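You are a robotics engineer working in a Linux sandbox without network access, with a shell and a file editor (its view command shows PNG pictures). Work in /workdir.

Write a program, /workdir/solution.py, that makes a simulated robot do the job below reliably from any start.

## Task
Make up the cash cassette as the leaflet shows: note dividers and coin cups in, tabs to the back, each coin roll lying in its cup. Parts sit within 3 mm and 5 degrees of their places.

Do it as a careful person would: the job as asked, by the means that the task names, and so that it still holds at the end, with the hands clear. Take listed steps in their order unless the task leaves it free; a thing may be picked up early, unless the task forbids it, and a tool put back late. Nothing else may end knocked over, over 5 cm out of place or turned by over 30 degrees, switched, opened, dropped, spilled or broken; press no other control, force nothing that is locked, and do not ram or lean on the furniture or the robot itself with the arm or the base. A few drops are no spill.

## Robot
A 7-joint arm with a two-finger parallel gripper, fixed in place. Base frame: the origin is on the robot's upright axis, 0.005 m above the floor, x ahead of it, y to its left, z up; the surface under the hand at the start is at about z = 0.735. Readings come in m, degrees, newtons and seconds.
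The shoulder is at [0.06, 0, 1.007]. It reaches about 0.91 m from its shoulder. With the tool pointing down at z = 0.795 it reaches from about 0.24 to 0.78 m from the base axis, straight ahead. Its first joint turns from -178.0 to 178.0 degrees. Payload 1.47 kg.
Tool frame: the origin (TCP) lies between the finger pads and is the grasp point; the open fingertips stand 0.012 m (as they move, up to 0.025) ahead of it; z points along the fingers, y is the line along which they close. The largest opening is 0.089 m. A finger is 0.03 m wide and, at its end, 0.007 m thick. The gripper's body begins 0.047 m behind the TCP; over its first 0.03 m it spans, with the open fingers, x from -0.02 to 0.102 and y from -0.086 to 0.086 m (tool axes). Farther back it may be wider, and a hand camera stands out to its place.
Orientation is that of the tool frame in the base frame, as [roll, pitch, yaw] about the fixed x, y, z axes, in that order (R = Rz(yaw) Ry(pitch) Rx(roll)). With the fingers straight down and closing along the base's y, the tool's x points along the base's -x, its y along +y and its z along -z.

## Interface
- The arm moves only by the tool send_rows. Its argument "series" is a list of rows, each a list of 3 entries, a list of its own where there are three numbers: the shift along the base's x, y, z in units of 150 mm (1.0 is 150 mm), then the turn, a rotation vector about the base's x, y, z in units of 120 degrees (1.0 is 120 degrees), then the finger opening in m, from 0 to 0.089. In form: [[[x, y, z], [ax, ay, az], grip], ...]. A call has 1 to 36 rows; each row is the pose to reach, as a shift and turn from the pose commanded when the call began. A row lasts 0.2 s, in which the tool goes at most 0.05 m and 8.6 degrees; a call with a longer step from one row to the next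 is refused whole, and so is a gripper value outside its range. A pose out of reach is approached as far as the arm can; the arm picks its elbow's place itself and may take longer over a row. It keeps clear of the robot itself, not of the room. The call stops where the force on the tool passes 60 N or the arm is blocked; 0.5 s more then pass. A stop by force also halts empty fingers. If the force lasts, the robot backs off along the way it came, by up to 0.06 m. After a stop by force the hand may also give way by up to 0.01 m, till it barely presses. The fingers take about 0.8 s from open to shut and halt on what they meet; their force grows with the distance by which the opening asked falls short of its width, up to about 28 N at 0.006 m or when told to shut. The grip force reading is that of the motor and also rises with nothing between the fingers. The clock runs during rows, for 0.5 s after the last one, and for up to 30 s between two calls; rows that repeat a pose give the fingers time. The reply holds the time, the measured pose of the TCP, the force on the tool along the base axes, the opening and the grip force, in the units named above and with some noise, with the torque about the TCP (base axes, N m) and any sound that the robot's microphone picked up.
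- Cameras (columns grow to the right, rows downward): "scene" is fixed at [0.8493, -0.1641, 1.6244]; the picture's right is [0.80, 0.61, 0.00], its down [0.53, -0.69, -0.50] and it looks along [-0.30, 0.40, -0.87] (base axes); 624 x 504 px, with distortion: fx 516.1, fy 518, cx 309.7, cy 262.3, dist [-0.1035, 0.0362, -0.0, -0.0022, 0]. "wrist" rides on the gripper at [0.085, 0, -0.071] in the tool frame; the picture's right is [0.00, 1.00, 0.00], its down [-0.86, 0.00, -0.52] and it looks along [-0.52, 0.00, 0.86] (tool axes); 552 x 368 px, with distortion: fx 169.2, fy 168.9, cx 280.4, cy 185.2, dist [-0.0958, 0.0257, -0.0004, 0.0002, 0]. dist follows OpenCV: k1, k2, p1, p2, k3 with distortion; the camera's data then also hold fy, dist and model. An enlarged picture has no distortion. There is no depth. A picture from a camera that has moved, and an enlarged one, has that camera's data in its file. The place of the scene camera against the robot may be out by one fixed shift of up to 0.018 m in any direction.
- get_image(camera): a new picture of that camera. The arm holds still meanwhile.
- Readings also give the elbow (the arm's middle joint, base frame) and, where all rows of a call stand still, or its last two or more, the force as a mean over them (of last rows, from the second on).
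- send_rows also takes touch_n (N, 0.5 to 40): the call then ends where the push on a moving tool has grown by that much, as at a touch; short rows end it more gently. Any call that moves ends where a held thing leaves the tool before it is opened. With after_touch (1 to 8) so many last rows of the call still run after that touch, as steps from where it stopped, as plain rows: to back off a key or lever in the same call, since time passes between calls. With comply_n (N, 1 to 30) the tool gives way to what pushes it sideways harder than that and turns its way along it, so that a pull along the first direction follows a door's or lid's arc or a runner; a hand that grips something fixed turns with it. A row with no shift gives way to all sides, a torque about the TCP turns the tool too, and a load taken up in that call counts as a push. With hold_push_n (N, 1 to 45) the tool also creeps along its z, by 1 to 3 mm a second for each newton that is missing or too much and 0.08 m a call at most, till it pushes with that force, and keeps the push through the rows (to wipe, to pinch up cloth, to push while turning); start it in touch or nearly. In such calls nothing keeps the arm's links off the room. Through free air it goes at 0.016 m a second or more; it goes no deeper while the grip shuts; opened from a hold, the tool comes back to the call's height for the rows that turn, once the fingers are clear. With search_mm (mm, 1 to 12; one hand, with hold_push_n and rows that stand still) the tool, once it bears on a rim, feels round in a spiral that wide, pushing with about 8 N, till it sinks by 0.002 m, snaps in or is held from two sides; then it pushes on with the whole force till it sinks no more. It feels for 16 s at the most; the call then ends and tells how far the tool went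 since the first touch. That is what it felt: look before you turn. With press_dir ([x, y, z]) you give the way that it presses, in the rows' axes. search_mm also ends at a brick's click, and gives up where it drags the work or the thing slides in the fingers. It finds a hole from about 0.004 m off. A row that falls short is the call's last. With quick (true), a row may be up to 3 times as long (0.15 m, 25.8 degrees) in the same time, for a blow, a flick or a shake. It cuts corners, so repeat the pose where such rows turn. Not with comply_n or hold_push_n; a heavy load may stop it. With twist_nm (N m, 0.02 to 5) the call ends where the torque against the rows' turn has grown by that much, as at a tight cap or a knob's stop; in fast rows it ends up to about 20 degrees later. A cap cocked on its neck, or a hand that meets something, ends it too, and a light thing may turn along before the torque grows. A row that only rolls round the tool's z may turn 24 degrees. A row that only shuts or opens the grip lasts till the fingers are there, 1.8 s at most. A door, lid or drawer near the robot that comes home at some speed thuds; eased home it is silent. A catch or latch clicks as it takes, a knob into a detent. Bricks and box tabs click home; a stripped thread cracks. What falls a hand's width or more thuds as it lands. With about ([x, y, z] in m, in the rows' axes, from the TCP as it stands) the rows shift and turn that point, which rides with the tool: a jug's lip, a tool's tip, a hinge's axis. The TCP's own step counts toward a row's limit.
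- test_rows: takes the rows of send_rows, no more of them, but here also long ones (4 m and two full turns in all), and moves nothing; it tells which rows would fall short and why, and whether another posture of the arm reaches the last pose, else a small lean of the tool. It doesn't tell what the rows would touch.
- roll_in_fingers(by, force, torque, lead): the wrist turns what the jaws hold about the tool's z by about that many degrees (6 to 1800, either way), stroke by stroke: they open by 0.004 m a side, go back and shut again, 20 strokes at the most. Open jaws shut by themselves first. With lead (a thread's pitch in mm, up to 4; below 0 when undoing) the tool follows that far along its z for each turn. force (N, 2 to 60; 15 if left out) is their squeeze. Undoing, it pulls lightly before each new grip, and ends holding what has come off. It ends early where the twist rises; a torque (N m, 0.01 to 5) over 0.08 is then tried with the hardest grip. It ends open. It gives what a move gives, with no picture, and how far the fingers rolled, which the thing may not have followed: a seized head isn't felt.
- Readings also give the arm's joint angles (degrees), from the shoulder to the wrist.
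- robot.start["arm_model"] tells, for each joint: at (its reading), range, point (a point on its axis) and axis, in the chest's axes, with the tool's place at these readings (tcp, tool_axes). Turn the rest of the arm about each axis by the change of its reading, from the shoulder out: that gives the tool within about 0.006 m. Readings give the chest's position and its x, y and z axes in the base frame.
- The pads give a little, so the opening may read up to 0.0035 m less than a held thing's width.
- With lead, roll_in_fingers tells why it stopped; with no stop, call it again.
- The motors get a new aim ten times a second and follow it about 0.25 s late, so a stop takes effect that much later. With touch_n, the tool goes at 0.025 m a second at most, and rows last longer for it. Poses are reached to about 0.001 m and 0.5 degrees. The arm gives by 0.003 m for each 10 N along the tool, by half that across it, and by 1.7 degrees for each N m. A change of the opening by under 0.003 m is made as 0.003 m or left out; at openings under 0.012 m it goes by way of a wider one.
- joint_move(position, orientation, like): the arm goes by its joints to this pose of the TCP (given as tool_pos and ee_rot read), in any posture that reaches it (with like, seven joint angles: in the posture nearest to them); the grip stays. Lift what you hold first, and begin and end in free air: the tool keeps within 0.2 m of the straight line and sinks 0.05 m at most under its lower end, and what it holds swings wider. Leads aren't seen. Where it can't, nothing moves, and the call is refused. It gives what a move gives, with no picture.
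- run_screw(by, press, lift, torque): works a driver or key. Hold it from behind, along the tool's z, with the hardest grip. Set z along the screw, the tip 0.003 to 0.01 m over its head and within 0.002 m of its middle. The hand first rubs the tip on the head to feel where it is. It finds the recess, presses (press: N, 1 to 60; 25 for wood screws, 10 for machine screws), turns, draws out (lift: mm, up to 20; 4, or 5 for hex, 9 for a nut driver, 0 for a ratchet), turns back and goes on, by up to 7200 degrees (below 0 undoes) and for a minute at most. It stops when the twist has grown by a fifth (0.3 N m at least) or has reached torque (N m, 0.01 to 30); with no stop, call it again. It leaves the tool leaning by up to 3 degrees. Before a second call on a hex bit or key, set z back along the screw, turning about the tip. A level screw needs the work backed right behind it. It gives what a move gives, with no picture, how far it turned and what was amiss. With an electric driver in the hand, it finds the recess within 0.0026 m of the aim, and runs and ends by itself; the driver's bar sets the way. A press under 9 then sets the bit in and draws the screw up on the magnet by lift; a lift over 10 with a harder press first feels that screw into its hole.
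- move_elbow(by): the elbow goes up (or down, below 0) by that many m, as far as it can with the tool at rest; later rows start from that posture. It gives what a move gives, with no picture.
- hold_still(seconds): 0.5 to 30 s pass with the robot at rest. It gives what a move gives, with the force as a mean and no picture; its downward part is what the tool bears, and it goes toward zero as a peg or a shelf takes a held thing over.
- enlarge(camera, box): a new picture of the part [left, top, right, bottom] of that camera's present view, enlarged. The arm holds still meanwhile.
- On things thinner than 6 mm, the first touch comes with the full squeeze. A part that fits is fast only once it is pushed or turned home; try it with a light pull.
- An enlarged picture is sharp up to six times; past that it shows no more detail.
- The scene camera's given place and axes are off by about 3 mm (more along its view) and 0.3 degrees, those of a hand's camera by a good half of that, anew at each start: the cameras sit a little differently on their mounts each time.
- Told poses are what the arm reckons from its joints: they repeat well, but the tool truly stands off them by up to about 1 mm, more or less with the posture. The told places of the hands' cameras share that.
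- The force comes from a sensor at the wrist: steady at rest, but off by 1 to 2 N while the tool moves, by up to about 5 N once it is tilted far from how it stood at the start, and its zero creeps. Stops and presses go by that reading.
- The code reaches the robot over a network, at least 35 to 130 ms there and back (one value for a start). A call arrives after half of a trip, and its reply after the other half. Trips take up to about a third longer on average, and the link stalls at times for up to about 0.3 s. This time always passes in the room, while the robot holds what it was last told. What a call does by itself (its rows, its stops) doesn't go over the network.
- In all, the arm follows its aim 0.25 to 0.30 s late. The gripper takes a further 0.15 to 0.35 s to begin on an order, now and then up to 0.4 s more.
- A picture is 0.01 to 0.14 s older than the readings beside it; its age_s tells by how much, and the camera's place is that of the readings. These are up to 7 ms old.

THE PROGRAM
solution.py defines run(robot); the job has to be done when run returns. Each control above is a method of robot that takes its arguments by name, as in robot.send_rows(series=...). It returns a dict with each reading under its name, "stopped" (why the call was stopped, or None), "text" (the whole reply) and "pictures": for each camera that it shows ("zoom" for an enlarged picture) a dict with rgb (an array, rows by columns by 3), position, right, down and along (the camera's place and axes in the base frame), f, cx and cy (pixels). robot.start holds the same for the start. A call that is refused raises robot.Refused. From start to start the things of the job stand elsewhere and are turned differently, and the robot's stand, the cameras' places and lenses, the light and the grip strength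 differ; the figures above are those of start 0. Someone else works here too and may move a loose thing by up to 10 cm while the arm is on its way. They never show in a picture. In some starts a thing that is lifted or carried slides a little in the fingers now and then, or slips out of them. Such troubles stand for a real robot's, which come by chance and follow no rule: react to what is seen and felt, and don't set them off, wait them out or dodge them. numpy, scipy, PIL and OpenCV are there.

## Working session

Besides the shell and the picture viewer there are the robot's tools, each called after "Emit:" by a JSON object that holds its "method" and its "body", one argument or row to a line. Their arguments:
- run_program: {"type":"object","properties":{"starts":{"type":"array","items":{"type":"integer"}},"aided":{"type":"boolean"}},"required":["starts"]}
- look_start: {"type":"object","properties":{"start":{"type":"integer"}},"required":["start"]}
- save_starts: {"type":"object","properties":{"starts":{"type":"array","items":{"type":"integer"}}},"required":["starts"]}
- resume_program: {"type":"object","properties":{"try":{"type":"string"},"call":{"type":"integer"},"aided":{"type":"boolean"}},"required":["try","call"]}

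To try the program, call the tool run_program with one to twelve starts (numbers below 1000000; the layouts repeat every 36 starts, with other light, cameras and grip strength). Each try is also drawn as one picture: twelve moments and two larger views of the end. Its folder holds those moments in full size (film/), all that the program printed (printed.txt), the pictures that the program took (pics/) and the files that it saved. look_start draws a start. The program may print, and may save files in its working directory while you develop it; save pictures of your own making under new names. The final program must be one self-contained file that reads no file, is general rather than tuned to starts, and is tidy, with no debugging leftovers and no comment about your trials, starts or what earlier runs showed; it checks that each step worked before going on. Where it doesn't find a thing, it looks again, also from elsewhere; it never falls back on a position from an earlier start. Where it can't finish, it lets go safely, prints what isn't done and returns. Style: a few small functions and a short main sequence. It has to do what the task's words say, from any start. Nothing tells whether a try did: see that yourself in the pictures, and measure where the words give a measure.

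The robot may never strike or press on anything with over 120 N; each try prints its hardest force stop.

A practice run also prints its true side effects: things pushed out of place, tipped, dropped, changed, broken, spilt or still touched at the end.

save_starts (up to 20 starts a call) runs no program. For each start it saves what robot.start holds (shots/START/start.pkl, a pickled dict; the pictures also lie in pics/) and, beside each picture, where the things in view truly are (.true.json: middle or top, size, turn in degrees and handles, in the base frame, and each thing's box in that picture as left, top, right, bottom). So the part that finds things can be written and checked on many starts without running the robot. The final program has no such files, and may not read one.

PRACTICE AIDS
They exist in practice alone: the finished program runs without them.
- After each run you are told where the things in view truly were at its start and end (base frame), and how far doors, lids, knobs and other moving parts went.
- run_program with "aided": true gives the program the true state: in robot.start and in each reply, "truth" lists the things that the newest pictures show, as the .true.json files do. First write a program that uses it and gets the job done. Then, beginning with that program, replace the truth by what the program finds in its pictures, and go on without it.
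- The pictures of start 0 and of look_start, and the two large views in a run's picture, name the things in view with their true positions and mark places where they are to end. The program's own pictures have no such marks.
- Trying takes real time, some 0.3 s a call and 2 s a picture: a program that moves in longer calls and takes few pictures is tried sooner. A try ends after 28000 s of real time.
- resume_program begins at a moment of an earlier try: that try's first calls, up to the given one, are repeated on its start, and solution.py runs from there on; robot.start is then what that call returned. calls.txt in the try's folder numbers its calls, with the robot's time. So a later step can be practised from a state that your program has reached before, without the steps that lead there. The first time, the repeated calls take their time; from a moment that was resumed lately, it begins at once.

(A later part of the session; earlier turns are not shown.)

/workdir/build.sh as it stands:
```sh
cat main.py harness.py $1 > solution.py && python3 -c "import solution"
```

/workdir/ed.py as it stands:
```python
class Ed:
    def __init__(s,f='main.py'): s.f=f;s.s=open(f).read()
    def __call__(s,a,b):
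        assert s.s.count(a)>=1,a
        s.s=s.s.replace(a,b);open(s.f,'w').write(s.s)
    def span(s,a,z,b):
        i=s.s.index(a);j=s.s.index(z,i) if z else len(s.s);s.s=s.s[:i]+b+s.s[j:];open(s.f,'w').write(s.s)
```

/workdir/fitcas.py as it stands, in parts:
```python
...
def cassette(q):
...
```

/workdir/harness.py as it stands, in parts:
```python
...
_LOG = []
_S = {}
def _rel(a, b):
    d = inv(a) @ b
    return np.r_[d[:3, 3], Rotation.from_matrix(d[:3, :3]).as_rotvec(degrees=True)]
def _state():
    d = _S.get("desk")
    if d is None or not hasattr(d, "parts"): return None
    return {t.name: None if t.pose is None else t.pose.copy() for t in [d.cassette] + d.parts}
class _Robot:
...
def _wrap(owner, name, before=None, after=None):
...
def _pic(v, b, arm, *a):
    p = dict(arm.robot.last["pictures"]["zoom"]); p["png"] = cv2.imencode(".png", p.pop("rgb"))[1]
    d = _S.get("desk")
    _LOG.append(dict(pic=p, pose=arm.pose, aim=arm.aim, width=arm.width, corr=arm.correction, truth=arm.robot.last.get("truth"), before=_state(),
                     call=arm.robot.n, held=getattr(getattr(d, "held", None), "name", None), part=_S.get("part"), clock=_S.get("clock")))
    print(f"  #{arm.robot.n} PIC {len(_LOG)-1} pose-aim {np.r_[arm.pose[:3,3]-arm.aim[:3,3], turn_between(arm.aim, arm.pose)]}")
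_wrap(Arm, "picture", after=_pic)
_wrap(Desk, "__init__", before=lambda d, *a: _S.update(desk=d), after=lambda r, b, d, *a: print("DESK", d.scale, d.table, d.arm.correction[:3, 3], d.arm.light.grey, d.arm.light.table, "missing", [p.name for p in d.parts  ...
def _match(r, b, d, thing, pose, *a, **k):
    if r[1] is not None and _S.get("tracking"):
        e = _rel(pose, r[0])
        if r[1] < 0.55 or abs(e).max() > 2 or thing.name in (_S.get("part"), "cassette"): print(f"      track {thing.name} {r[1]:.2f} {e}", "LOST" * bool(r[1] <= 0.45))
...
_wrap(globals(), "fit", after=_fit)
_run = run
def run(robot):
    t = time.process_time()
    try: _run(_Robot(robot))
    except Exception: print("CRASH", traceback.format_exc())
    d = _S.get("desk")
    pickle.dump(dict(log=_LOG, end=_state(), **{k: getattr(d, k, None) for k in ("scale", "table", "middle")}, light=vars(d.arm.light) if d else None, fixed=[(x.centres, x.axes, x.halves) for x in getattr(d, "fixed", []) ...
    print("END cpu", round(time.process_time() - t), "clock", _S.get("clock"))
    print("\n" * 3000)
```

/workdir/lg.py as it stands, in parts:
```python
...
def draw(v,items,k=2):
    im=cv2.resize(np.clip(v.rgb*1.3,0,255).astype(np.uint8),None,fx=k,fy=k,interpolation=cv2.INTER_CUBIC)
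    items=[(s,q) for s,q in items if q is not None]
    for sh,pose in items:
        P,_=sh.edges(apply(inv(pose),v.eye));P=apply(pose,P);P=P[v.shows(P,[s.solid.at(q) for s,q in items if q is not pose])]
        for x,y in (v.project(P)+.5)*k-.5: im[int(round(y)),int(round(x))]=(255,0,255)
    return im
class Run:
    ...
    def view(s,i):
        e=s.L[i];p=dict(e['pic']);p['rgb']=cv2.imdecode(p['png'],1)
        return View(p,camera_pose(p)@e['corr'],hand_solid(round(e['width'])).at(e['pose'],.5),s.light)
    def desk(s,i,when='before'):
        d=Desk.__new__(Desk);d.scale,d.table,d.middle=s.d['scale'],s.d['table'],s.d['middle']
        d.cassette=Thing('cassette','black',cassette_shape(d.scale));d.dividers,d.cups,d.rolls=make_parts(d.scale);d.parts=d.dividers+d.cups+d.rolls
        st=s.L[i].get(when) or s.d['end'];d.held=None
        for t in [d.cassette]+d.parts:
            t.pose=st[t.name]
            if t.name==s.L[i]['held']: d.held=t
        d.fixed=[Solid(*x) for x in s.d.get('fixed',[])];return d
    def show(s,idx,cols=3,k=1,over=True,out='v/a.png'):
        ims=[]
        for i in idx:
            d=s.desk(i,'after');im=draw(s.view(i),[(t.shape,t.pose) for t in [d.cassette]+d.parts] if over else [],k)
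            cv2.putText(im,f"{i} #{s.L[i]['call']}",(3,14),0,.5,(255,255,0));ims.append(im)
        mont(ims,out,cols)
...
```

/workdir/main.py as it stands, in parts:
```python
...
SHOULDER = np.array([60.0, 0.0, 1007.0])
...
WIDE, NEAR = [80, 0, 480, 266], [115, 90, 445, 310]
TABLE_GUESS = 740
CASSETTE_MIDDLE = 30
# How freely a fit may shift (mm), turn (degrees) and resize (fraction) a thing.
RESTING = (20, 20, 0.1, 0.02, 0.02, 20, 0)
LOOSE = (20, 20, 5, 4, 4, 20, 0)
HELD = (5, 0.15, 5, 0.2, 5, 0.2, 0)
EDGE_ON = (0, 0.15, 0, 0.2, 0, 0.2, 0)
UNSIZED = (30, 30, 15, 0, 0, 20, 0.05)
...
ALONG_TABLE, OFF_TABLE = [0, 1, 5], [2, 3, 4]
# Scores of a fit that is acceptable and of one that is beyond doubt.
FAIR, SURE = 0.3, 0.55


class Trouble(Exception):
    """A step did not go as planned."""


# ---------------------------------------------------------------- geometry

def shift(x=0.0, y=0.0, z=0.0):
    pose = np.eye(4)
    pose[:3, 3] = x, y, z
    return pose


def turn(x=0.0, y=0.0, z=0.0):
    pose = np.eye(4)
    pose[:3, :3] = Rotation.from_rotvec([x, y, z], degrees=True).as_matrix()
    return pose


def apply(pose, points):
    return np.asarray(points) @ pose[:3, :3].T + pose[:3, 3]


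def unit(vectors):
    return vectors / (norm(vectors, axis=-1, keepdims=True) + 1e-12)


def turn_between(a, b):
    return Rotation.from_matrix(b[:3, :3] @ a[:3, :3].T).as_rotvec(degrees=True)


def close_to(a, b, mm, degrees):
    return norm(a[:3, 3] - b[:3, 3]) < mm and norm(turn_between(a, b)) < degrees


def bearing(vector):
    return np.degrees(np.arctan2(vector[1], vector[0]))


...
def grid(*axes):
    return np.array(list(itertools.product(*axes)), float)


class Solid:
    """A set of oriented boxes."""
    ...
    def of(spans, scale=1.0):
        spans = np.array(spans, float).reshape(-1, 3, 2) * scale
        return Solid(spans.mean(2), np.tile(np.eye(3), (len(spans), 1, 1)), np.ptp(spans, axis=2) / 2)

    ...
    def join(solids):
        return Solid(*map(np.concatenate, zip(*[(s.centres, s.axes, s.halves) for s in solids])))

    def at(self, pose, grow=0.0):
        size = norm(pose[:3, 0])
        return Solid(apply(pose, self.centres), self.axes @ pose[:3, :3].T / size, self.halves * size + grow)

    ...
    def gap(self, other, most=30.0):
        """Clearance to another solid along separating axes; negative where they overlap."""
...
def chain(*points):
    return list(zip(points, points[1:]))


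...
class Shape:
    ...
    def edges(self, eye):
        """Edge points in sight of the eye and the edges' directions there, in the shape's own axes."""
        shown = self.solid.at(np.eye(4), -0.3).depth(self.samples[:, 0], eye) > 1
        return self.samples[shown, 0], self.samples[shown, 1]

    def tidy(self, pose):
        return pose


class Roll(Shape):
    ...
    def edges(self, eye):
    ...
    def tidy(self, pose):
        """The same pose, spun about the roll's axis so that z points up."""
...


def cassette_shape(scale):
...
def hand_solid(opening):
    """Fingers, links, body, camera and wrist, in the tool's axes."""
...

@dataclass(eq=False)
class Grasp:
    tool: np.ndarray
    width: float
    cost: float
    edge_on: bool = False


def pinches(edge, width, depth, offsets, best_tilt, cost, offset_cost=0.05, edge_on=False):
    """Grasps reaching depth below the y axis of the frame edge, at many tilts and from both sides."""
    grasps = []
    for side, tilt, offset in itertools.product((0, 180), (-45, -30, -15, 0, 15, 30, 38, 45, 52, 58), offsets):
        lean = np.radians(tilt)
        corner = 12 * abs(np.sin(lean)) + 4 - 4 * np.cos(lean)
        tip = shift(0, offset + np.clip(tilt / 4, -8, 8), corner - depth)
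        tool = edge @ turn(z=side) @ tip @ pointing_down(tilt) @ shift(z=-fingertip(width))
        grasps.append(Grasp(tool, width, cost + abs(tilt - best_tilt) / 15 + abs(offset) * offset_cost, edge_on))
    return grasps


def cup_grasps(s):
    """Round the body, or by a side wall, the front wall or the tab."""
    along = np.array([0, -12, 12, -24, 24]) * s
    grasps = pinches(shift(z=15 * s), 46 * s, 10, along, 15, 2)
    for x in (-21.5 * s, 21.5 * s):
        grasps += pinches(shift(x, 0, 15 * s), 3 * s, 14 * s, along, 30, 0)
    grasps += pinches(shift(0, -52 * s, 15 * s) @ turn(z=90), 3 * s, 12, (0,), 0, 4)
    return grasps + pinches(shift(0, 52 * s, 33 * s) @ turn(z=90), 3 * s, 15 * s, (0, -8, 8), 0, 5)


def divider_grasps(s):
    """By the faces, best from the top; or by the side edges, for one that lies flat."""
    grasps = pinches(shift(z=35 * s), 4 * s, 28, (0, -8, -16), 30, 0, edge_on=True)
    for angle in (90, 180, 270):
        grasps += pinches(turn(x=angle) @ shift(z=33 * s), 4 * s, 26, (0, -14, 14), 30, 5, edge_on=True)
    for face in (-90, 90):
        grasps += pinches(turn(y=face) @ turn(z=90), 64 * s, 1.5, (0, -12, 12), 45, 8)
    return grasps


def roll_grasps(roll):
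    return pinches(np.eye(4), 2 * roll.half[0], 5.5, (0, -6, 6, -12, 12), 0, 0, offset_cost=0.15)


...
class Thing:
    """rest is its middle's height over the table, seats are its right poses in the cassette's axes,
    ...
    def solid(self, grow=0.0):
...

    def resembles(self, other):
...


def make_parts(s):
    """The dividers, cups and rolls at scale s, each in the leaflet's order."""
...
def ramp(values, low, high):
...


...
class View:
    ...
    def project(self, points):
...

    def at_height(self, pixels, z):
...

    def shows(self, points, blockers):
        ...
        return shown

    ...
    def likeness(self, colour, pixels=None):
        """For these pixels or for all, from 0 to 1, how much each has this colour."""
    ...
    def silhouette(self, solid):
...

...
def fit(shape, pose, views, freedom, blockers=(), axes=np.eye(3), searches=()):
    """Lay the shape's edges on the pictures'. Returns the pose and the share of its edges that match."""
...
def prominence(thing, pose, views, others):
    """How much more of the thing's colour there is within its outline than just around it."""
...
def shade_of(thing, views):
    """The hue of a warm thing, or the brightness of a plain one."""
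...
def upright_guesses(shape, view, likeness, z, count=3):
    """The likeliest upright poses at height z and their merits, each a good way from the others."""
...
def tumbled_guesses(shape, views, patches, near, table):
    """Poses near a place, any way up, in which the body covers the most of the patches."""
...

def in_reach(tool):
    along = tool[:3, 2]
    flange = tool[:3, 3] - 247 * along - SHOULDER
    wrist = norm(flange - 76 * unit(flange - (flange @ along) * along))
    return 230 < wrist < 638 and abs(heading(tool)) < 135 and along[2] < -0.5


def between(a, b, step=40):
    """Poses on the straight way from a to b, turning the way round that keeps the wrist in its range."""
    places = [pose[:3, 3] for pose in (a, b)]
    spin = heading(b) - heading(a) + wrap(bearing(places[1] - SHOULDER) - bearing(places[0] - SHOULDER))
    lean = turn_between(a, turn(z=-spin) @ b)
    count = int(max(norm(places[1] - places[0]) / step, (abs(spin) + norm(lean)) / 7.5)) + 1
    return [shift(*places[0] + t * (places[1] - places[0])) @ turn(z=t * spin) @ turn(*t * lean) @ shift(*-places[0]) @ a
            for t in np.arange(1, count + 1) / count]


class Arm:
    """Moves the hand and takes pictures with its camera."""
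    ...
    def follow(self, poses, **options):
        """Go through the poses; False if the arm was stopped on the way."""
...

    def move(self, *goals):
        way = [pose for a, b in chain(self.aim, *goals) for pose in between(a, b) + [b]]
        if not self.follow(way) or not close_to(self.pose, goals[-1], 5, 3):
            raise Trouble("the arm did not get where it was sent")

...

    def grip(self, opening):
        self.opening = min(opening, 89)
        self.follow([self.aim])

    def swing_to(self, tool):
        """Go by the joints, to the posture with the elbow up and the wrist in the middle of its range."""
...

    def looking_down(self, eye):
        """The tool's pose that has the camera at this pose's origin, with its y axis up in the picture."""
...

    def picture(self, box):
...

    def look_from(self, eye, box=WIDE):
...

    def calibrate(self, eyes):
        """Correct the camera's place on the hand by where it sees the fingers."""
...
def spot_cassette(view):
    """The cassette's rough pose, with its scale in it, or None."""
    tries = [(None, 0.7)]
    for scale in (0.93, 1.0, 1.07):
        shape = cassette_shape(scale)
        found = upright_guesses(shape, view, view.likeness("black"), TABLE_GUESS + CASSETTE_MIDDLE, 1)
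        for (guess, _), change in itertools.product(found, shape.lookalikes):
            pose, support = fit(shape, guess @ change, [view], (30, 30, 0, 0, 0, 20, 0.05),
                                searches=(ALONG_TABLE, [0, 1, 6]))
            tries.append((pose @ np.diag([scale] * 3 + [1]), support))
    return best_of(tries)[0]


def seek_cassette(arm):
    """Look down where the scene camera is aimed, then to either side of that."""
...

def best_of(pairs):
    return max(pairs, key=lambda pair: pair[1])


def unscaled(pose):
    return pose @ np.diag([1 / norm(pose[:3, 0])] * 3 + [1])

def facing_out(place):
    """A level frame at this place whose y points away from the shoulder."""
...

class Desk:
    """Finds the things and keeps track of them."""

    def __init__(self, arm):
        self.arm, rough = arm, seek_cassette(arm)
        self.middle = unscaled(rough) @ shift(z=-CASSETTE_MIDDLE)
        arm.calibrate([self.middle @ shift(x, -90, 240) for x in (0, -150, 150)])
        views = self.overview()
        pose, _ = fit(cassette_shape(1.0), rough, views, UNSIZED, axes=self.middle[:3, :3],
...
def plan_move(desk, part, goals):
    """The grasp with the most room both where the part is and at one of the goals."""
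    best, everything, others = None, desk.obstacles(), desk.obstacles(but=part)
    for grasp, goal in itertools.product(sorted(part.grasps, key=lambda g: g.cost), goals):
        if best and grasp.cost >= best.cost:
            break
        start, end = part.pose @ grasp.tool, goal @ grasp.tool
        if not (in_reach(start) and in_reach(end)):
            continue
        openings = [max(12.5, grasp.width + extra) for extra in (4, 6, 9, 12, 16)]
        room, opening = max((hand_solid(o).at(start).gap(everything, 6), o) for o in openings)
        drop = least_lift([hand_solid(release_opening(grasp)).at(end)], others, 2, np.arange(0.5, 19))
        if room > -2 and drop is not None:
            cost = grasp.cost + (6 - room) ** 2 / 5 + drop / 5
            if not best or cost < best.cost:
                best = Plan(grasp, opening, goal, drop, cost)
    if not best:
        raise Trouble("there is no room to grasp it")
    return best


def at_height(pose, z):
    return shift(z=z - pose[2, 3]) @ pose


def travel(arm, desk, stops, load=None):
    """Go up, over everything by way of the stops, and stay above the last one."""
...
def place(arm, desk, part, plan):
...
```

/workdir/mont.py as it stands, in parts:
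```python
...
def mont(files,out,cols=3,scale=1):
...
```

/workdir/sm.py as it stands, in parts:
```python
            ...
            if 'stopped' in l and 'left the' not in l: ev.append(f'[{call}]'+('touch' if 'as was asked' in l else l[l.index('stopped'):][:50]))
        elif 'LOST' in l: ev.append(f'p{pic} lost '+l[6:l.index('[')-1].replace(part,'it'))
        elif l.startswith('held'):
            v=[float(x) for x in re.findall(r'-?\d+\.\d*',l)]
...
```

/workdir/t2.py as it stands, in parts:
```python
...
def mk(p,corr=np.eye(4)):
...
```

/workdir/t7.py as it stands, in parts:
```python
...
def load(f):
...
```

View /workdir/v/a.png

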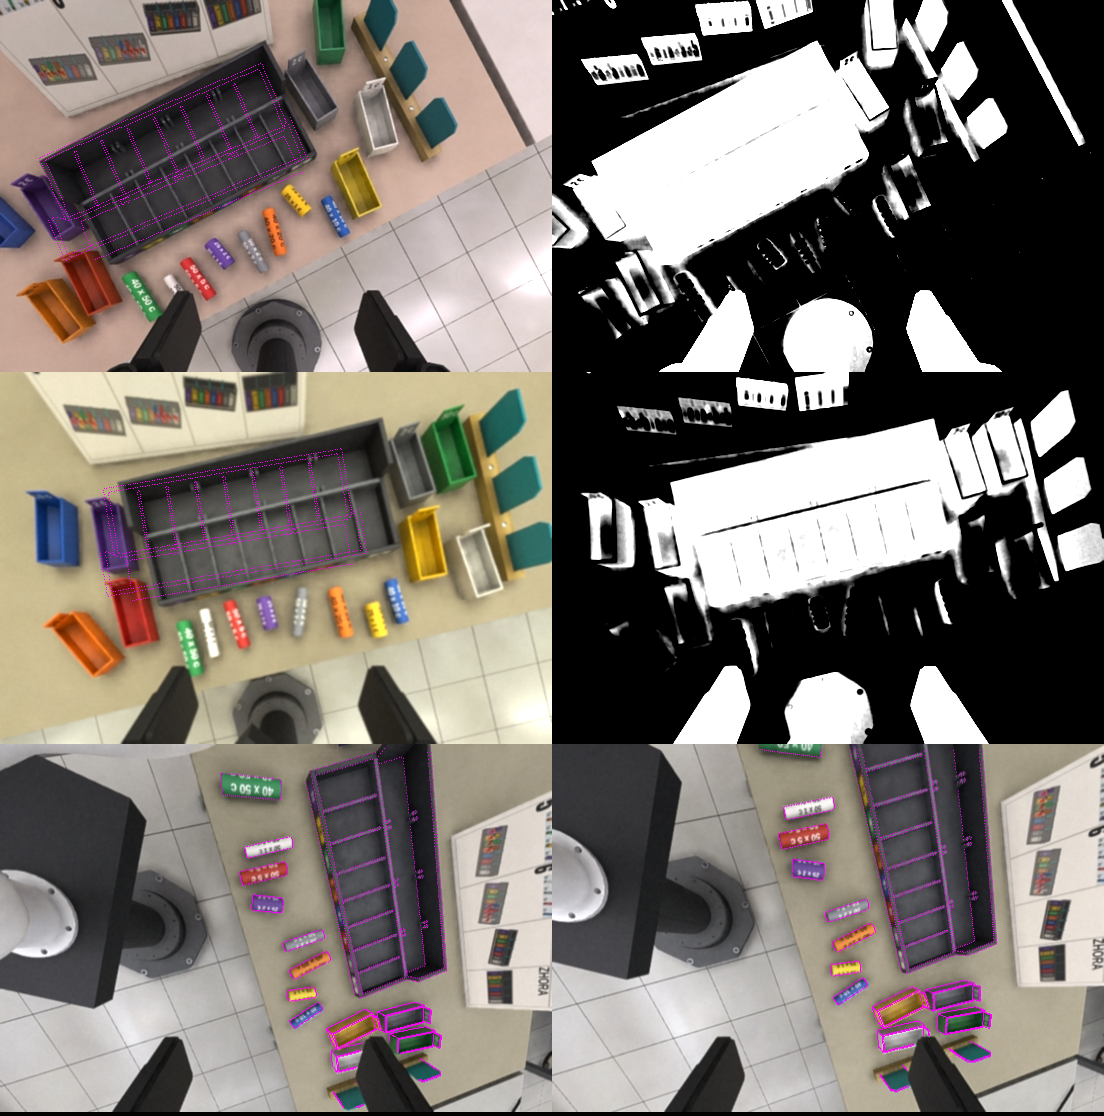

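```bash
cd /workdir && python3 - <<'E'
from ed import Ed
rep=Ed()
rep.span("    inside = grid(np.linspace(-0.8, 0.8, 4)","    points = places[:, None, None]",'''    inside = grid(*[np.linspace(-1, 1, 5)] * 2, (-0.5, 1)) * (0.95 * shape.half - 2)
    ring = grid(*[np.linspace(-1, 1, 7)] * 2, (0,))
    ring = ring[abs(ring).max(1) == 1] * (1.04 * shape.half + 8)
''')
rep("return ramp(value, 0.68, 0.52)","return ramp(value, 0.68, 0.52) * ramp(saturation, 0.35, 0.25)")
rep("    tries = [(None, 0.7)]\n","    view.light.balance(view)\n    tries = [(None, 0.78)]\n")
rep("searches=(ALONG_TABLE, [0, 1, 6]))","searches=(ALONG_TABLE, [0, 1, 6], ALONG_TABLE))")
rep("    def measure(self, view, cassette):",'''    def balance(self, view):
        brightness = view.rgb.max(2)
        self.grey = np.median(view.rgb[brightness <= np.percentile(brightness, 25)], axis=0) + 0.1

    def measure(self, view, cassette):''')
E
cat > t8.py <<'E'
from t7 import *
for f in sorted(sum([glob.glob(f'runs/{g}/log.pkl') for g in sys.argv[1:]],[])):
    if '007_' in f: L=pickle.load(open(f,'rb'));v=t2.mk(L[1])
    else: R=Run(f.split('/')[1]);L=R.L;v=R.view(0)
    v.light.balance(v);c=[t for t in L[0]['truth'] if 'cassette' in t['name']][0];out=[]
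    for scale in (0.93,1,1.07):
        shape=cassette_shape(scale);G=upright_guesses(shape,v,v.likeness('black'),770,1)
        for g,m in G: out+=['|',round(norm(g[:2,3]-np.array(c['centre'][:2])*1e3)),round(m,2),sorted([round(fit(shape,g@c,[v],(30,30,0,0,0,20,.05),searches=(ALONG_TABLE,[0,1,6],ALONG_TABLE))[1]*100) for c in shape.lookalikes])[-2:]]
    print(f[5:16],round(c['size'][0]/.42,2),*out)
E
export OMP_NUM_THREADS=1 OPENBLAS_NUM_THREADS=1; (python3 t8.py '007*' > v/o1 2>&1 &  python3 t8.py '00[89]*' > v/o2 2>&1; wait); cat v/o1 v/o2
```

```text
007_start36 1.01 | 71 0.52 [50, 51] | 57 0.56 [80, 97] | 47 0.53 [80, 97]
007_start37 1.04 | 102 0.58 [39, 42] | 6 0.62 [73, 96] | 23 0.64 [73, 96]
007_start39 1.06 | 104 0.52 [45, 46] | 53 0.54 [43, 44] | 12 0.59 [74, 97]
007_start40 0.95 | 7 0.79 [71, 92] | 12 0.86 [71, 92] | 30 0.63 [44, 48]
007_start41 0.93 | 7 0.73 [73, 94] | 14 0.76 [76, 95] | 44 0.72 [46, 48]
007_start42 0.92 | 12 0.78 [77, 94] | 11 0.78 [77, 94] | 36 0.62 [58, 60]
007_start45 1.07 | 58 0.56 [41, 55] | 14 0.54 [74, 80] | 13 0.61 [75, 98]
007_start49 0.94 | 15 0.78 [72, 93] | 21 0.68 [92, 93] | 44 0.71 [43, 48]
007_start54 0.92 | 13 0.74 [72, 93] | 28 0.81 [54, 67] | 30 0.65 [48, 51]
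007_start62 1.02 | 27 0.57 [38, 39] | 14 0.67 [74, 93] | 24 0.66 [74, 93]
007_start65 1.05 | 58 0.55 [51, 62] | 35 0.54 [47, 50] | 17 0.64 [73, 95]
007_start70 0.95 | 20 0.63 [82, 95] | 29 0.58 [74, 86] | 28 0.65 [59, 60]
008_start37 1.04 | 41 0.6 [60, 65] | 28 0.68 [75, 97] | 15 0.77 [75, 97]
008_start41 0.93 | 6 0.76 [75, 95] | 17 0.68 [77, 97] | 50 0.73 [49, 49]
008_start45 1.07 | 55 0.58 [43, 49] | 42 0.58 [54, 74] | 29 0.64 [75, 98]
009_start38 1.03 | 48 0.55 [52, 81] | 11 0.64 [74, 95] | 17 0.61 [73, 95]
009_start41 0.93 | 6 0.76 [75, 95] | 17 0.68 [77, 97] | 50 0.73 [49, 49]
009_start43 1.07 | 61 0.58 [46, 50] | 46 0.55 [69, 69] | 10 0.58 [75, 94]
009_start44 0.97 | 8 0.67 [74, 96] | 20 0.79 [73, 96] | 11 0.72 [63, 73]
009_start45 1.07 | 55 0.58 [43, 49] | 42 0.58 [54, 74] | 29 0.64 [75, 98]
009_start46 1.07 | 65 0.56 [40, 41] | 51 0.54 [31, 32] | 10 0.62 [72, 95]
009_start47 1.05 | 46 0.54 [54, 65] | 11 0.58 [75, 97] | 22 0.68 [76, 97]
009_start48 1.0 | 21 0.54 [72, 95] | 10 0.65 [73, 95] | 35 0.6 [73, 95]
```

```bash
cd /workdir && cat > t9.py <<'E'
from t7 import *
ims=[]
for n in ['009_start43','009_start46','009_start47']:
    R=Run(n);v=R.view(0);v.light.balance(v);print(v.light.grey,R.d['light']['grey'])
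    shape=cassette_shape(1.07);G=upright_guesses(shape,v,v.likeness('black'),770,1)
    m=np.dstack([v.likeness('black')*255]*3).astype(np.uint8)
    ring = grid(*[np.linspace(-1, 1, 7)] * 2, (0,));ring = ring[abs(ring).max(1) == 1] * (1.04 * shape.half + 8)
    for p in v.project(apply(G[0][0],ring)): cv2.circle(m,tuple(p.astype(int)),2,(255,0,0),-1)
    ims+=[m]
mont(ims,'v/a.png',3,.7)
E
python3 t9.py
```

```text
[47.3 49.8 46.1] [52.7 52.9 48.4]
[45.3 48.8 44. ] [62.  59.8 56.8]
[34.6 34.6 35.3] [37.  35.  36.5]
```

View /workdir/v/a.png

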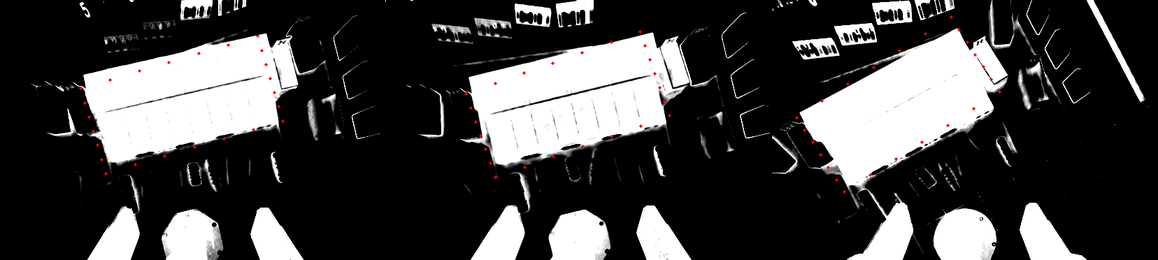

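```bash
cd /workdir && python3 - <<'E'
from ed import Ed
rep=Ed()
rep("(1.04 * shape.half + 8)","(shape.half + 0.1 * shape.half.max() + 5)")
rep("tries = [(None, 0.78)]","tries = [(None, 0.85)]")
rep('''# Scores of a fit that is acceptable and of one that is beyond doubt.
FAIR, SURE = 0.3, 0.55
''','')
rep("CASSETTE_MIDDLE = 30\n","CASSETTE_MIDDLE = 30\nCLEAR_HEIGHT = 130\n")
rep('''    width: float
    cost: float
    edge_on''','''    width: float
    depth: float
    cost: float
    edge_on''')
rep('''        grasps.append(Grasp(tool, width, cost + abs(tilt - best_tilt) / 15 + abs(offset) * offset_cost, edge_on))''',
'''        awkward = abs(tilt - best_tilt) / 15 + abs(offset) * offset_cost
        grasps.append(Grasp(tool, width, depth, cost + awkward, edge_on))''')
rep("    return pinches(np.eye(4), 2 * roll.half[0], 5.5, (0, -6, 6, -12, 12), 0, 0, offset_cost=0.15)",
"    r = roll.half[0]\n    return pinches(shift(z=r), 2 * r, r + 5.5, (0, -6, 6, -12, 12), 0, 0, offset_cost=0.15)")
rep.span("    def move(self, *goals):","    def grip(self",'''    def move(self, *goals, step=40):
        way = [pose for a, b in chain(self.aim, *goals) for pose in between(a, b, step) + [b]]
        if not self.follow(way) or not close_to(self.pose, goals[-1], 5, 3):
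            raise Trouble("the arm was stopped on its way")

    def rise_to(self, z):
        if self.aim[2, 3] < z - 1:
            self.follow(between(self.aim, at_height(self.aim, z), 25))

    def creep(self, goal, step=5):
        """Go slowly and stop at a touch; returns how far from the goal it ended."""
        self.follow(between(self.aim, goal, step), touch_n=6)
        return norm(self.aim[:3, 3] - goal[:3, 3])

    def twisted(self):
        return self.joints[5] < 0 or abs(self.joints[2]) > 35 or abs(self.joints[4]) > 90

''')
rep("def between(a, b, step=40):","def between(a, b, step):")
rep('''def at_height(pose, z):
    return shift(z=z - pose[2, 3]) @ pose


''','')
rep("def apply(pose, points):",'''def at_height(pose, z):
    return shift(z=z - pose[2, 3]) @ pose


def apply(pose, points):''')
rep("    return best_of(tries)[0]","    return max(tries, key=lambda pair: pair[1])[0]")
rep('''def best_of(pairs):
    return max(pairs, key=lambda pair: pair[1])


''','')
rep.span("class Desk:",None,'''@dataclass
class Match:
    """A pose, the share of the thing's edges that are seen there, and how its colour stands out there."""
    pose: np.ndarray
    support: float = 0.0
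    prominence: float = 0.0

    def __gt__(self, other):
        return self.support * self.prominence > other.support * other.prominence

    def fair(self):
        return self.support > 0.55 and self.prominence > 0.3

    def sure(self):
        return self.support > 0.75 and self.prominence > 0.4


class Desk:
    """Finds the things and keeps track of them."""

    def __init__(self, arm):
        self.arm = arm
        views = self.measure_cassette()
        self.dividers, self.cups, self.rolls = make_parts(self.scale)
        self.parts = self.dividers + self.cups + self.rolls
        for part in self.parts:
            part.pose = self.middle
            self.note(part, self.best_match(part, self.guesses(part, views), views, RESTING))
        self.sort_parts(views)
        self.map_surroundings()

    def measure_cassette(self):
        """Find the cassette, and by it the table's height, the things' scale and the light's colour."""
        rough = seek_cassette(self.arm)
        self.middle = unscaled(rough) @ shift(z=-CASSETTE_MIDDLE)
        self.arm.calibrate([self.middle @ shift(x, -90, 240) for x in (0, -150, 150)])
        views = self.overview()
        pose, _ = fit(cassette_shape(1.0), rough, views, UNSIZED, axes=self.middle[:3, :3],
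                      searches=([1, 2, 6], ALONG_TABLE))
        self.scale, self.middle = norm(pose[:3, 0]), unscaled(pose @ shift(z=-CASSETTE_MIDDLE))
        self.table = self.middle[2, 3]
        self.cassette = Thing("cassette", "black", cassette_shape(self.scale), CASSETTE_MIDDLE * self.scale,
                              pose=unscaled(pose), found=True)
        self.arm.light.measure(views[1], self.cassette)
        return views

    def sort_parts(self, views):
        """Tell like parts apart by their shades, and number the dividers from the nearest one."""
        for kind, colour in itertools.product((self.dividers, self.cups, self.rolls), ("teal", "warm", "plain")):
            group = [part for part in kind if part.colour == colour and part.found]
            ranks = [norm(part.pose[:2, 3]) if colour == "teal" else shade_of(part, views) for part in group]
            poses = [group[k].pose for k in np.argsort(ranks)]
            for part, pose in zip(sorted(group, key=lambda part: part.shade), poses):
                part.pose = at_height(pose, self.table + part.rest)

    def map_surroundings(self):
        """Keep clear of the leaflet, the table and the rack; where parts stand now, parts can be put down."""
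        self.leaflet = self.middle @ shift(y=100 * self.scale) @ turn(x=-18)
        self.fixed = [Solid.of([(-260, 260, 0, 30, 0, 350)]).at(self.leaflet),
                      Solid.of([(-900, 900, -400, 600, -50, -3)]).at(self.middle)]
        slots = [part.pose for part in self.dividers if part.found]
        self.fixed += [Solid.of([(-15, 15, -50, 50, -39, -23)], self.scale).at(slot) for slot in slots]
        for part in self.dividers:
            part.stands = [slot @ turn(z=side) @ shift(z=-abs(tip) / 30) @ turn(x=tip)
                           for tip in (0, 90, -90) for slot in slots for side in (0, 180)]
        for part in self.cups + self.rolls:
            part.stands = [at_height(cup.pose, self.table + part.rest) @ turn(z=side)
                           for side in (0, 90, -90, 180) for cup in self.cups if cup.found]

    def others(self, thing):
        return [other for other in [self.cassette] + self.parts if other.found and other is not thing]

    def obstacles(self, but=None):
        return Solid.join(self.fixed + [other.solid() for other in self.others(but)])

    def seats(self, part):
        return [self.cassette.pose @ seat for seat in part.seats]

    def near_seat(self, part, mm, degrees):
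        return any(close_to(part.pose, seat, mm, degrees) for seat in self.seats(part))

    def seated(self, part):
        return part.found and self.near_seat(part, 3, 5)

    def note(self, thing, match):
        """Take over a fair match. The cassette takes along what sits in it."""
        thing.found = match.fair()
        if thing.found:
            riders = [part for part in self.parts if thing is self.cassette and self.near_seat(part, 20, 20)]
            for part in riders:
                part.pose = match.pose @ inv(thing.pose) @ part.pose
            thing.pose = match.pose

    def match(self, thing, pose, views, freedom, **options):
        others = self.others(thing)
        pose, support = fit(thing.shape, pose, views, freedom, [other.solid(0.7) for other in others], **options)
        pose = thing.shape.tidy(pose)
        return Match(pose, support, 1.0 if thing is self.cassette else prominence(thing, pose, views, others))

    def best_match(self, thing, guesses, views, freedom, searches=(ALONG_TABLE, ALONG_TABLE)):
        """Try the guesses and their lookalikes till one is beyond doubt."""
        best = Match(thing.pose)
        for guess in guesses:
            best = max(best, *(self.match(thing, guess @ change, views, freedom, searches=searches)
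                               for change in thing.shape.lookalikes))
            if best.sure():
                break
        return best

    def patch(self, thing, view):
        """The thing's colour in a picture, but for where other things account for it."""
        alike = [other.solid(2) for other in self.others(thing) if other.resembles(thing)]
        return view.likeness(thing.colour) * ~view.silhouette(Solid.join([view.hand] + alike))

    def guesses(self, thing, views):
        """Upright poses on the patches of the thing's colour, the likeliest first."""
        found = [guess for view in views
                 for guess in upright_guesses(thing.shape, view, self.patch(thing, view), self.table + thing.rest)]
        return [pose for pose, _ in sorted(found, key=lambda guess: -guess[1])[:8]]

    def match_tumbled(self, part, near, views):
        """The best match in any orientation."""
        screens = [other.solid() for other in self.others(part)]
        patches = [self.patch(part, view) - np.where(view.silhouette(Solid.join([view.hand] + screens)), 0.15, 0.4)
                   for view in views]
        guesses = tumbled_guesses(part.shape, views, np.float32(patches), near[:3, 3], self.table)
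        return max(self.match(part, guess, views, LOOSE, searches=[ALONG_TABLE, OFF_TABLE] * 2) for guess in guesses)

    def track(self, views, but):
        """Follow the things that all the views show, and note which of them are gone."""
        for thing in self.others(but):
            blockers = [other.solid() for other in self.others(thing)]
            outlines = [apply(thing.pose, thing.shape.edges(apply(inv(thing.pose), view.eye))[0]) for view in views]
            shown = min(view.shows(points, blockers).mean() for view, points in zip(views, outlines))
            if shown > (0.2 if thing is self.cassette else 0.7):
                match = self.match(thing, thing.pose, views, RESTING, searches=[ALONG_TABLE])
                self.note(thing, match if match.sure() else self.best_match(thing, [thing.pose], views, RESTING))

    def make_ready(self):
        """Raise the hand over the things, and unwind the wrist if need be."""
        self.arm.rise_to(self.table + (220 if self.arm.twisted() else CLEAR_HEIGHT))
        if self.arm.twisted():
            self.arm.swing_to(self.arm.looking_down(self.middle @ shift(0, -100, 330)))

    def overview(self):
        self.arm.opening = 89
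        ahead = shift(*SHOULDER[:2], self.middle[2, 3]) @ turn(z=bearing(self.middle[:3, 3] - SHOULDER) - 90)
        spots = (-300, 400), (-150, 620), (170, 620), (320, 400)
        return [self.arm.look_from(ahead @ shift(x, y, 350)) for x, y in spots]

    def look_at(self, pose, aside, beyond):
        """A close picture of a place, from as near the spot asked for as the arm and the leaflet allow."""
        self.make_ready()
        self.arm.opening = 89
        for y in sorted(range(-400, 200, 10), key=lambda y: abs(y - beyond)):
            lean = np.clip(-np.degrees(np.arctan2(y, 240)) - 16, -35, 15)
            eye = at_height(facing_out(pose[:3, 3]), self.table + 240) @ shift(aside, y) @ turn(x=lean)
            if in_reach(self.arm.looking_down(eye), margin=25) and (inv(self.leaflet) @ eye)[1, 3] < -50:
                return self.arm.look_from(eye)
        raise Trouble("it is out of reach")

    def examine(self, thing, guess):
        """Look for a thing from two sides of a guess, and from two more if that leaves a doubt."""
        freedom = RESTING if thing is self.cassette else LOOSE
        views = [self.look_at(guess, aside, -70) for aside in (-90, 90)]
        self.track(views, but=thing)
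        match = max(self.match(thing, guess, views, freedom), self.best_match(thing, [guess], views, freedom))
        if not match.sure():
            views += [self.look_at(guess, 0, beyond) for beyond in (70, -170)]
            guesses = [match.pose] + self.guesses(thing, views)
            match = self.best_match(thing, guesses, views, freedom)
            for near in guesses[:2]:
                if not match.sure() and thing is not self.cassette:
                    match = max(match, self.match_tumbled(thing, near, views))
        self.note(thing, match)
        return thing.found

    def locate(self, thing):
        """Look for a thing where it was, and failing that wherever an overview shows its colour."""
        return (self.examine(thing, thing.pose)
                or any(self.examine(thing, guess) for guess in self.guesses(thing, self.overview())[:3]))

    def inspect(self, part):
        """Measure a part from close by, and find whatever else has turned out to be moved."""
        expected = [self.cassette] + self.others(part)
        self.locate(part)
        for thing in expected:
            if not thing.found:
                self.locate(thing)
        for thing in (self.cassette, part):
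            if not thing.found:
                raise Trouble(f"the {thing.name} is not in sight")


# ---------------------------------------------------------------- planning

@dataclass
class Plan:
    """How to take a part and where to; drop is how far over its goal the fingers have to let go."""
    grasp: Grasp
    opening: float
    goal: np.ndarray
    drop: float
    cost: float


def release_opening(grasp):
    return max(12.5, grasp.width + 5)


def least_lift(solids, obstacles, margin, heights):
    """The first of the heights at which all the solids clear the obstacles, or None."""
    moving = Solid.join(solids)
    return next((h for h in heights if moving.at(shift(z=h)).gap(obstacles, margin + 1) >= margin), None)


def plan_move(desk, part, start, goals):
    """The plan whose grasp has the most room both at the start and at one of the goals, or None."""
    best, others = None, desk.obstacles(but=part)
    everything = Solid.join([others, part.shape.solid.at(start)])
    for grasp, goal in itertools.product(sorted(part.grasps, key=lambda grasp: grasp.cost), goals):
        if best and grasp.cost >= best.cost:
            break
        if not (in_reach(start @ grasp.tool) and in_reach(goal @ grasp.tool)):
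            continue
        openings = [max(12.5, grasp.width + extra) for extra in (4, 6, 9, 12, 16)]
        room, opening = max((hand_solid(o).at(start @ grasp.tool).gap(everything, 6), o) for o in openings)
        if room > -2:
            drop = least_lift([hand_solid(release_opening(grasp)).at(goal @ grasp.tool)], others, 2, np.arange(0.5, 19))
            cost = np.inf if drop is None else grasp.cost + (6 - room) ** 2 / 5 + drop / 5
            if cost < (best.cost if best else np.inf):
                best = Plan(grasp, opening, goal, drop, cost)
    return best


def plan_step(desk, part):
    """A move to the part's seat or, failing that, to a free stand from which there is one."""
    plan = plan_move(desk, part, part.pose, desk.seats(part))
    others = Solid.join([other.solid() for other in desk.others(part)])
    for stand in part.stands:
        if not plan and part.shape.solid.at(stand).gap(others) > 8:
            plan = plan_move(desk, part, part.pose, [stand])
            plan = plan if plan and plan_move(desk, part, stand, desk.seats(part)) else None
    if not plan:
        raise Trouble("there is no room to grasp it")
    return plan


# ---------------------------------------------------------------- the job

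def travel(arm, desk, stops, load=None):
    """Go up, over everything by way of the stops, and stay above the last one."""
    moving = Solid.join([hand_solid(arm.opening or round(arm.width))] + ([load] if load else []))
    level = [at_height(pose, desk.table) for pose in (arm.aim, *stops)]
    swept = [moving.at(pose) for a, b in chain(*level) for pose in [a] + between(a, b, 20)]
    height = desk.table + (least_lift(swept, desk.obstacles(), 12, range(30 if load else CLEAR_HEIGHT, 250, 5)) or 250)
    way = [at_height(pose, height) for pose in level]
    if arm.aim[2, 3] < height:
        arm.move(way[0], step=12 if load else 40)
    arm.move(*way[1:], step=28 if load else 40)


def check_hold(arm, grasp):
    if not grasp.width - min(3.5, 0.6 * grasp.width) < arm.width < grasp.width + 3:
        raise Trouble("it is not between the fingers")


def check_unmoved(arm, desk, part, grasp):
    view = arm.picture(NEAR)
    if grasp.edge_on:
        match = desk.match(part, part.pose, [view], EDGE_ON, axes=arm.pose[:3, :3])
    else:
        match = desk.match(part, part.pose, [view], RESTING, searches=[ALONG_TABLE])
    if not match.fair() or not close_to(match.pose, part.pose, 3, 4):
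        raise Trouble("it has been moved")


def pick(arm, desk, part, plan):
    """Come down to just above the part, see that it is still there, grip it and draw it out."""
    tool = part.pose @ plan.grasp.tool
    way_out = unit([0, 0, 1] - tool[2, 1] * tool[:3, 1])
    hover = shift(*way_out * (plan.grasp.depth + 8)) @ tool
    desk.make_ready()
    arm.opening = plan.opening
    travel(arm, desk, [hover])
    blocked = arm.creep(hover) > 3
    check_unmoved(arm, desk, part, plan.grasp)
    if blocked or arm.creep(tool, step=3) > 3:
        raise Trouble("the fingers met something on the way down")
    arm.grip(0)
    check_hold(arm, plan.grasp)
    part.found = False
    arm.move(hover, step=10)


def lower_into(arm, desk, part, plan):
    """See how the part sits in the fingers and where its goal is, and lower it; True if it went in."""
    check_hold(arm, plan.grasp)
    view, goal = arm.picture(NEAR), plan.goal
    freedom, searches = (EDGE_ON, ()) if plan.grasp.edge_on else (HELD, [[0, 2, 4]] * 2)
    held = desk.match(part, arm.pose @ inv(plan.grasp.tool), [view], freedom, axes=arm.pose[:3, :3], searches=searches)
    if any(close_to(goal, seat, 20, 20) for seat in desk.seats(part)):
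        view.hand = Solid.join([view.hand, part.shape.solid.at(held.pose, 0.7)])
        desk.note(desk.cassette, desk.match(desk.cassette, desk.cassette.pose, [view], RESTING, searches=[ALONG_TABLE]))
        goal = min(desk.seats(part), key=lambda seat: norm(turn_between(seat, plan.goal)))
    if held.support < 0.5 or not desk.cassette.found:
        return False
    tool, above = goal @ inv(held.pose) @ arm.pose, arm.aim[2, 3]
    arm.move(at_height(tool, above))
    if arm.creep(shift(z=plan.drop) @ tool, step=3) < max(3, 7 - plan.drop):
        return True
    arm.rise_to(above)
    return False


def carry(arm, desk, part, plan):
    """Take the part to the plan's goal, or back to where it was if it doesn't go in there."""
    origin, load = part.pose @ plan.grasp.tool, part.shape.solid.at(inv(plan.grasp.tool))
    stops = [plan.goal @ plan.grasp.tool]
    if part in desk.rolls:
        stops.insert(0, shift(*-115 * desk.cassette.pose[:3, 1]) @ stops[0])
    travel(arm, desk, stops, load)
    if not any(lower_into(arm, desk, part, plan) for _ in range(2)):
        travel(arm, desk, stops[:-1] + [origin], load)
        arm.creep(origin, step=3)
        raise Trouble("it does not go in")
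    check_hold(arm, plan.grasp)
    arm.grip(release_opening(plan.grasp))
    part.pose, part.found = plan.goal, True


def let_go(arm, desk):
    """Lower whatever is in the fingers till it rests on something, and open them."""
    if not arm.opening:
        if arm.width > 1:
            arm.creep(at_height(arm.aim, desk.table + 20), step=2)
        arm.grip(max(arm.width + 6, 12.5))


def move_part(arm, desk, part):
    plan = plan_step(desk, part)
    try:
        pick(arm, desk, part, plan)
        carry(arm, desk, part, plan)
    finally:
        let_go(arm, desk)
        if not part.found:
            part.pose = at_height(arm.pose @ inv(plan.grasp.tool), part.pose[2, 3])


def install(arm, desk, part, attempts=5):
    """Look at the part and move it, till it is seen to sit in its place."""
    for attempt in range(attempts + 1):
        try:
            desk.inspect(part)
            if desk.seated(part) or attempt == attempts:
                return
            move_part(arm, desk, part)
        except Hopeless as trouble:
            return print(f"{part.name}: {trouble}")
        except (Trouble, arm.robot.Refused) as trouble:
            print(f"{part.name}: {trouble}")


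def run(robot):
    arm = Arm(robot)
    try:
        desk = Desk(arm)
    except (Trouble, robot.Refused) as trouble:
        return print(f"Nothing is done: {trouble}")
    cup_of = dict(zip(desk.rolls, desk.cups))
    for part in desk.parts * 2:
        if not desk.seated(part) and (part not in cup_of or desk.seated(cup_of[part])):
            install(arm, desk, part)
    arm.rise_to(desk.table + 220)
    left = [part.name for part in desk.parts if not desk.seated(part)]
    print("Not done: " + ", ".join(left) if left else "The cassette is made up.")
''')
rep('''class Trouble(Exception):
    """A step did not go as planned."""
''','''class Trouble(Exception):
    """A step did not go as planned."""


class Hopeless(Trouble):
    """Trying again at once would not help."""
''')
rep('raise Trouble("there is no room','raise Hopeless("there is no room')
rep('raise Trouble(f"the {thing.name} is not','raise Hopeless(f"the {thing.name} is not')
rep('raise Trouble("it is out of reach")','raise Hopeless("it is out of reach")')
rep("def in_reach(tool):","def in_reach(tool, margin=0):")
rep("return 230 < wrist < 638 and","return 230 + margin < wrist < 638 - margin and")

rep=Ed('harness.py')
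rep("return {t.name: None if t.pose is None else t.pose.copy() for t in [d.cassette] + d.parts}","return {t.name: (None if t.pose is None else t.pose.copy(), t.found) for t in [d.cassette] + d.parts}")
rep('held=getattr(getattr(d, "held", None), "name", None), ','')
rep('if p.pose is None]))','if not p.found]))')
rep.span("def _match(r, b, d","_run = run",'''def _ms(m): return f"{m.support:.2f}/{m.prominence:.2f}"
def _note(d, thing, m):
    if not hasattr(d, "fixed"): return
    e = _rel(thing.pose, m.pose)
    if not _S.get("tracking"): print(f"      note {thing.name} {_ms(m)} {e}", "LOST" * (not m.fair()), "UNSURE" * (not m.sure()))
    elif not m.sure() or abs(e).max() > 2 or thing.name == "cassette": print(f"      track {thing.name} {_ms(m)} {e}", "LOST" * (not m.fair()))
_wrap(Desk, "note", before=_note)
def _match(m, b, d, thing, pose, views, freedom, **k):
    if len(views) == 1 and thing is not d.cassette:
        print(f"      {'hover' if thing.found else 'held'} {_ms(m)} {_rel(pose, m.pose)}"); _LOG[-1]["match"] = (thing.name, pose, m.pose)
_wrap(Desk, "match", after=_match)
_wrap(Desk, "match_tumbled", after=lambda m, b, d, p, *a: print(f"      tumbled {p.name} {_ms(m)} {_rel(d.middle, m.pose)}"))
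_wrap(Desk, "examine", before=lambda d, t, g: (print(f"  EXAMINE {t.name} {_rel(d.middle, g)}"), _S.setdefault("exam", []).append((len(_LOG), t.name, g))))
_wrap(Desk, "track", before=lambda *a, **k: _S.update(tracking=1), after=lambda *a, **k: _S.update(tracking=0))
def _plan(p, b, d, part, *a, **k):
    t = p.grasp.tool
    print(f"  PLAN {part.name} at {(inv(d.middle) @ part.pose)[:3, 3]} to {(inv(d.middle) @ p.goal)[:3, 3]} tcp {t[:3, 3]} z {np.round(t[:3, 2], 2).tolist()} w {p.grasp.width:.1f} open {p.opening:.1f} drop {p.drop} cost {p.cost:.1f}")
_wrap(globals(), "plan_step", after=_plan)
_wrap(globals(), "install", before=lambda a, d, p: (_S.update(part=p.name), print("== ", p.name, _S.get("clock"))),
      after=lambda r, b, a, d, p: print("RESULT", p.name, d.seated(p), min((_rel(s, p.pose) for s in d.seats(p)), key=norm) if p.found else None))
''')
rep('dict(log=_LOG, end=_state(),','dict(log=_LOG, end=_state(), exam=_S.get("exam"), stands={p.name: p.stands for p in getattr(d, "parts", [])},')
rep=Ed('lg.py')
rep('''            t.pose=st[t.name]
            if t.name==s.L[i]['held']: d.held=t''','''            t.pose,t.found=st[t.name];t.stands=s.d['stands'].get(t.name)
        d.by={t.name:t for t in [d.cassette]+d.parts}''')
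rep("im=draw(s.view(i),[(t.shape,t.pose) for t in [d.cassette]+d.parts] if over else [],k)","m=s.L[i].get('match');im=draw(s.view(i),[(t.shape,t.pose) for t in d.others(None)]+([(d.by[m[0]].shape,m[2])] if m and not d.by[m[0]].found else []) if over else [],k)")
rep=Ed('sm.py')
rep("elif 'LOST' in l:","elif 'LOST' in l or 'UNSURE' in l:")
rep("f'p{pic} lost '+l[6:l.index('[')-1].replace(part,'it')","f'p{pic} '+('lost ' if 'LOST' in l else 'unsure ')+l[:l.index('[')-1].replace(part,'it')")
rep("elif l.startswith('held'):","elif l.startswith(('held','hover')):")
rep("v[1:]","v[2:]")
E
sh build.sh
```

```text
(no output)
```

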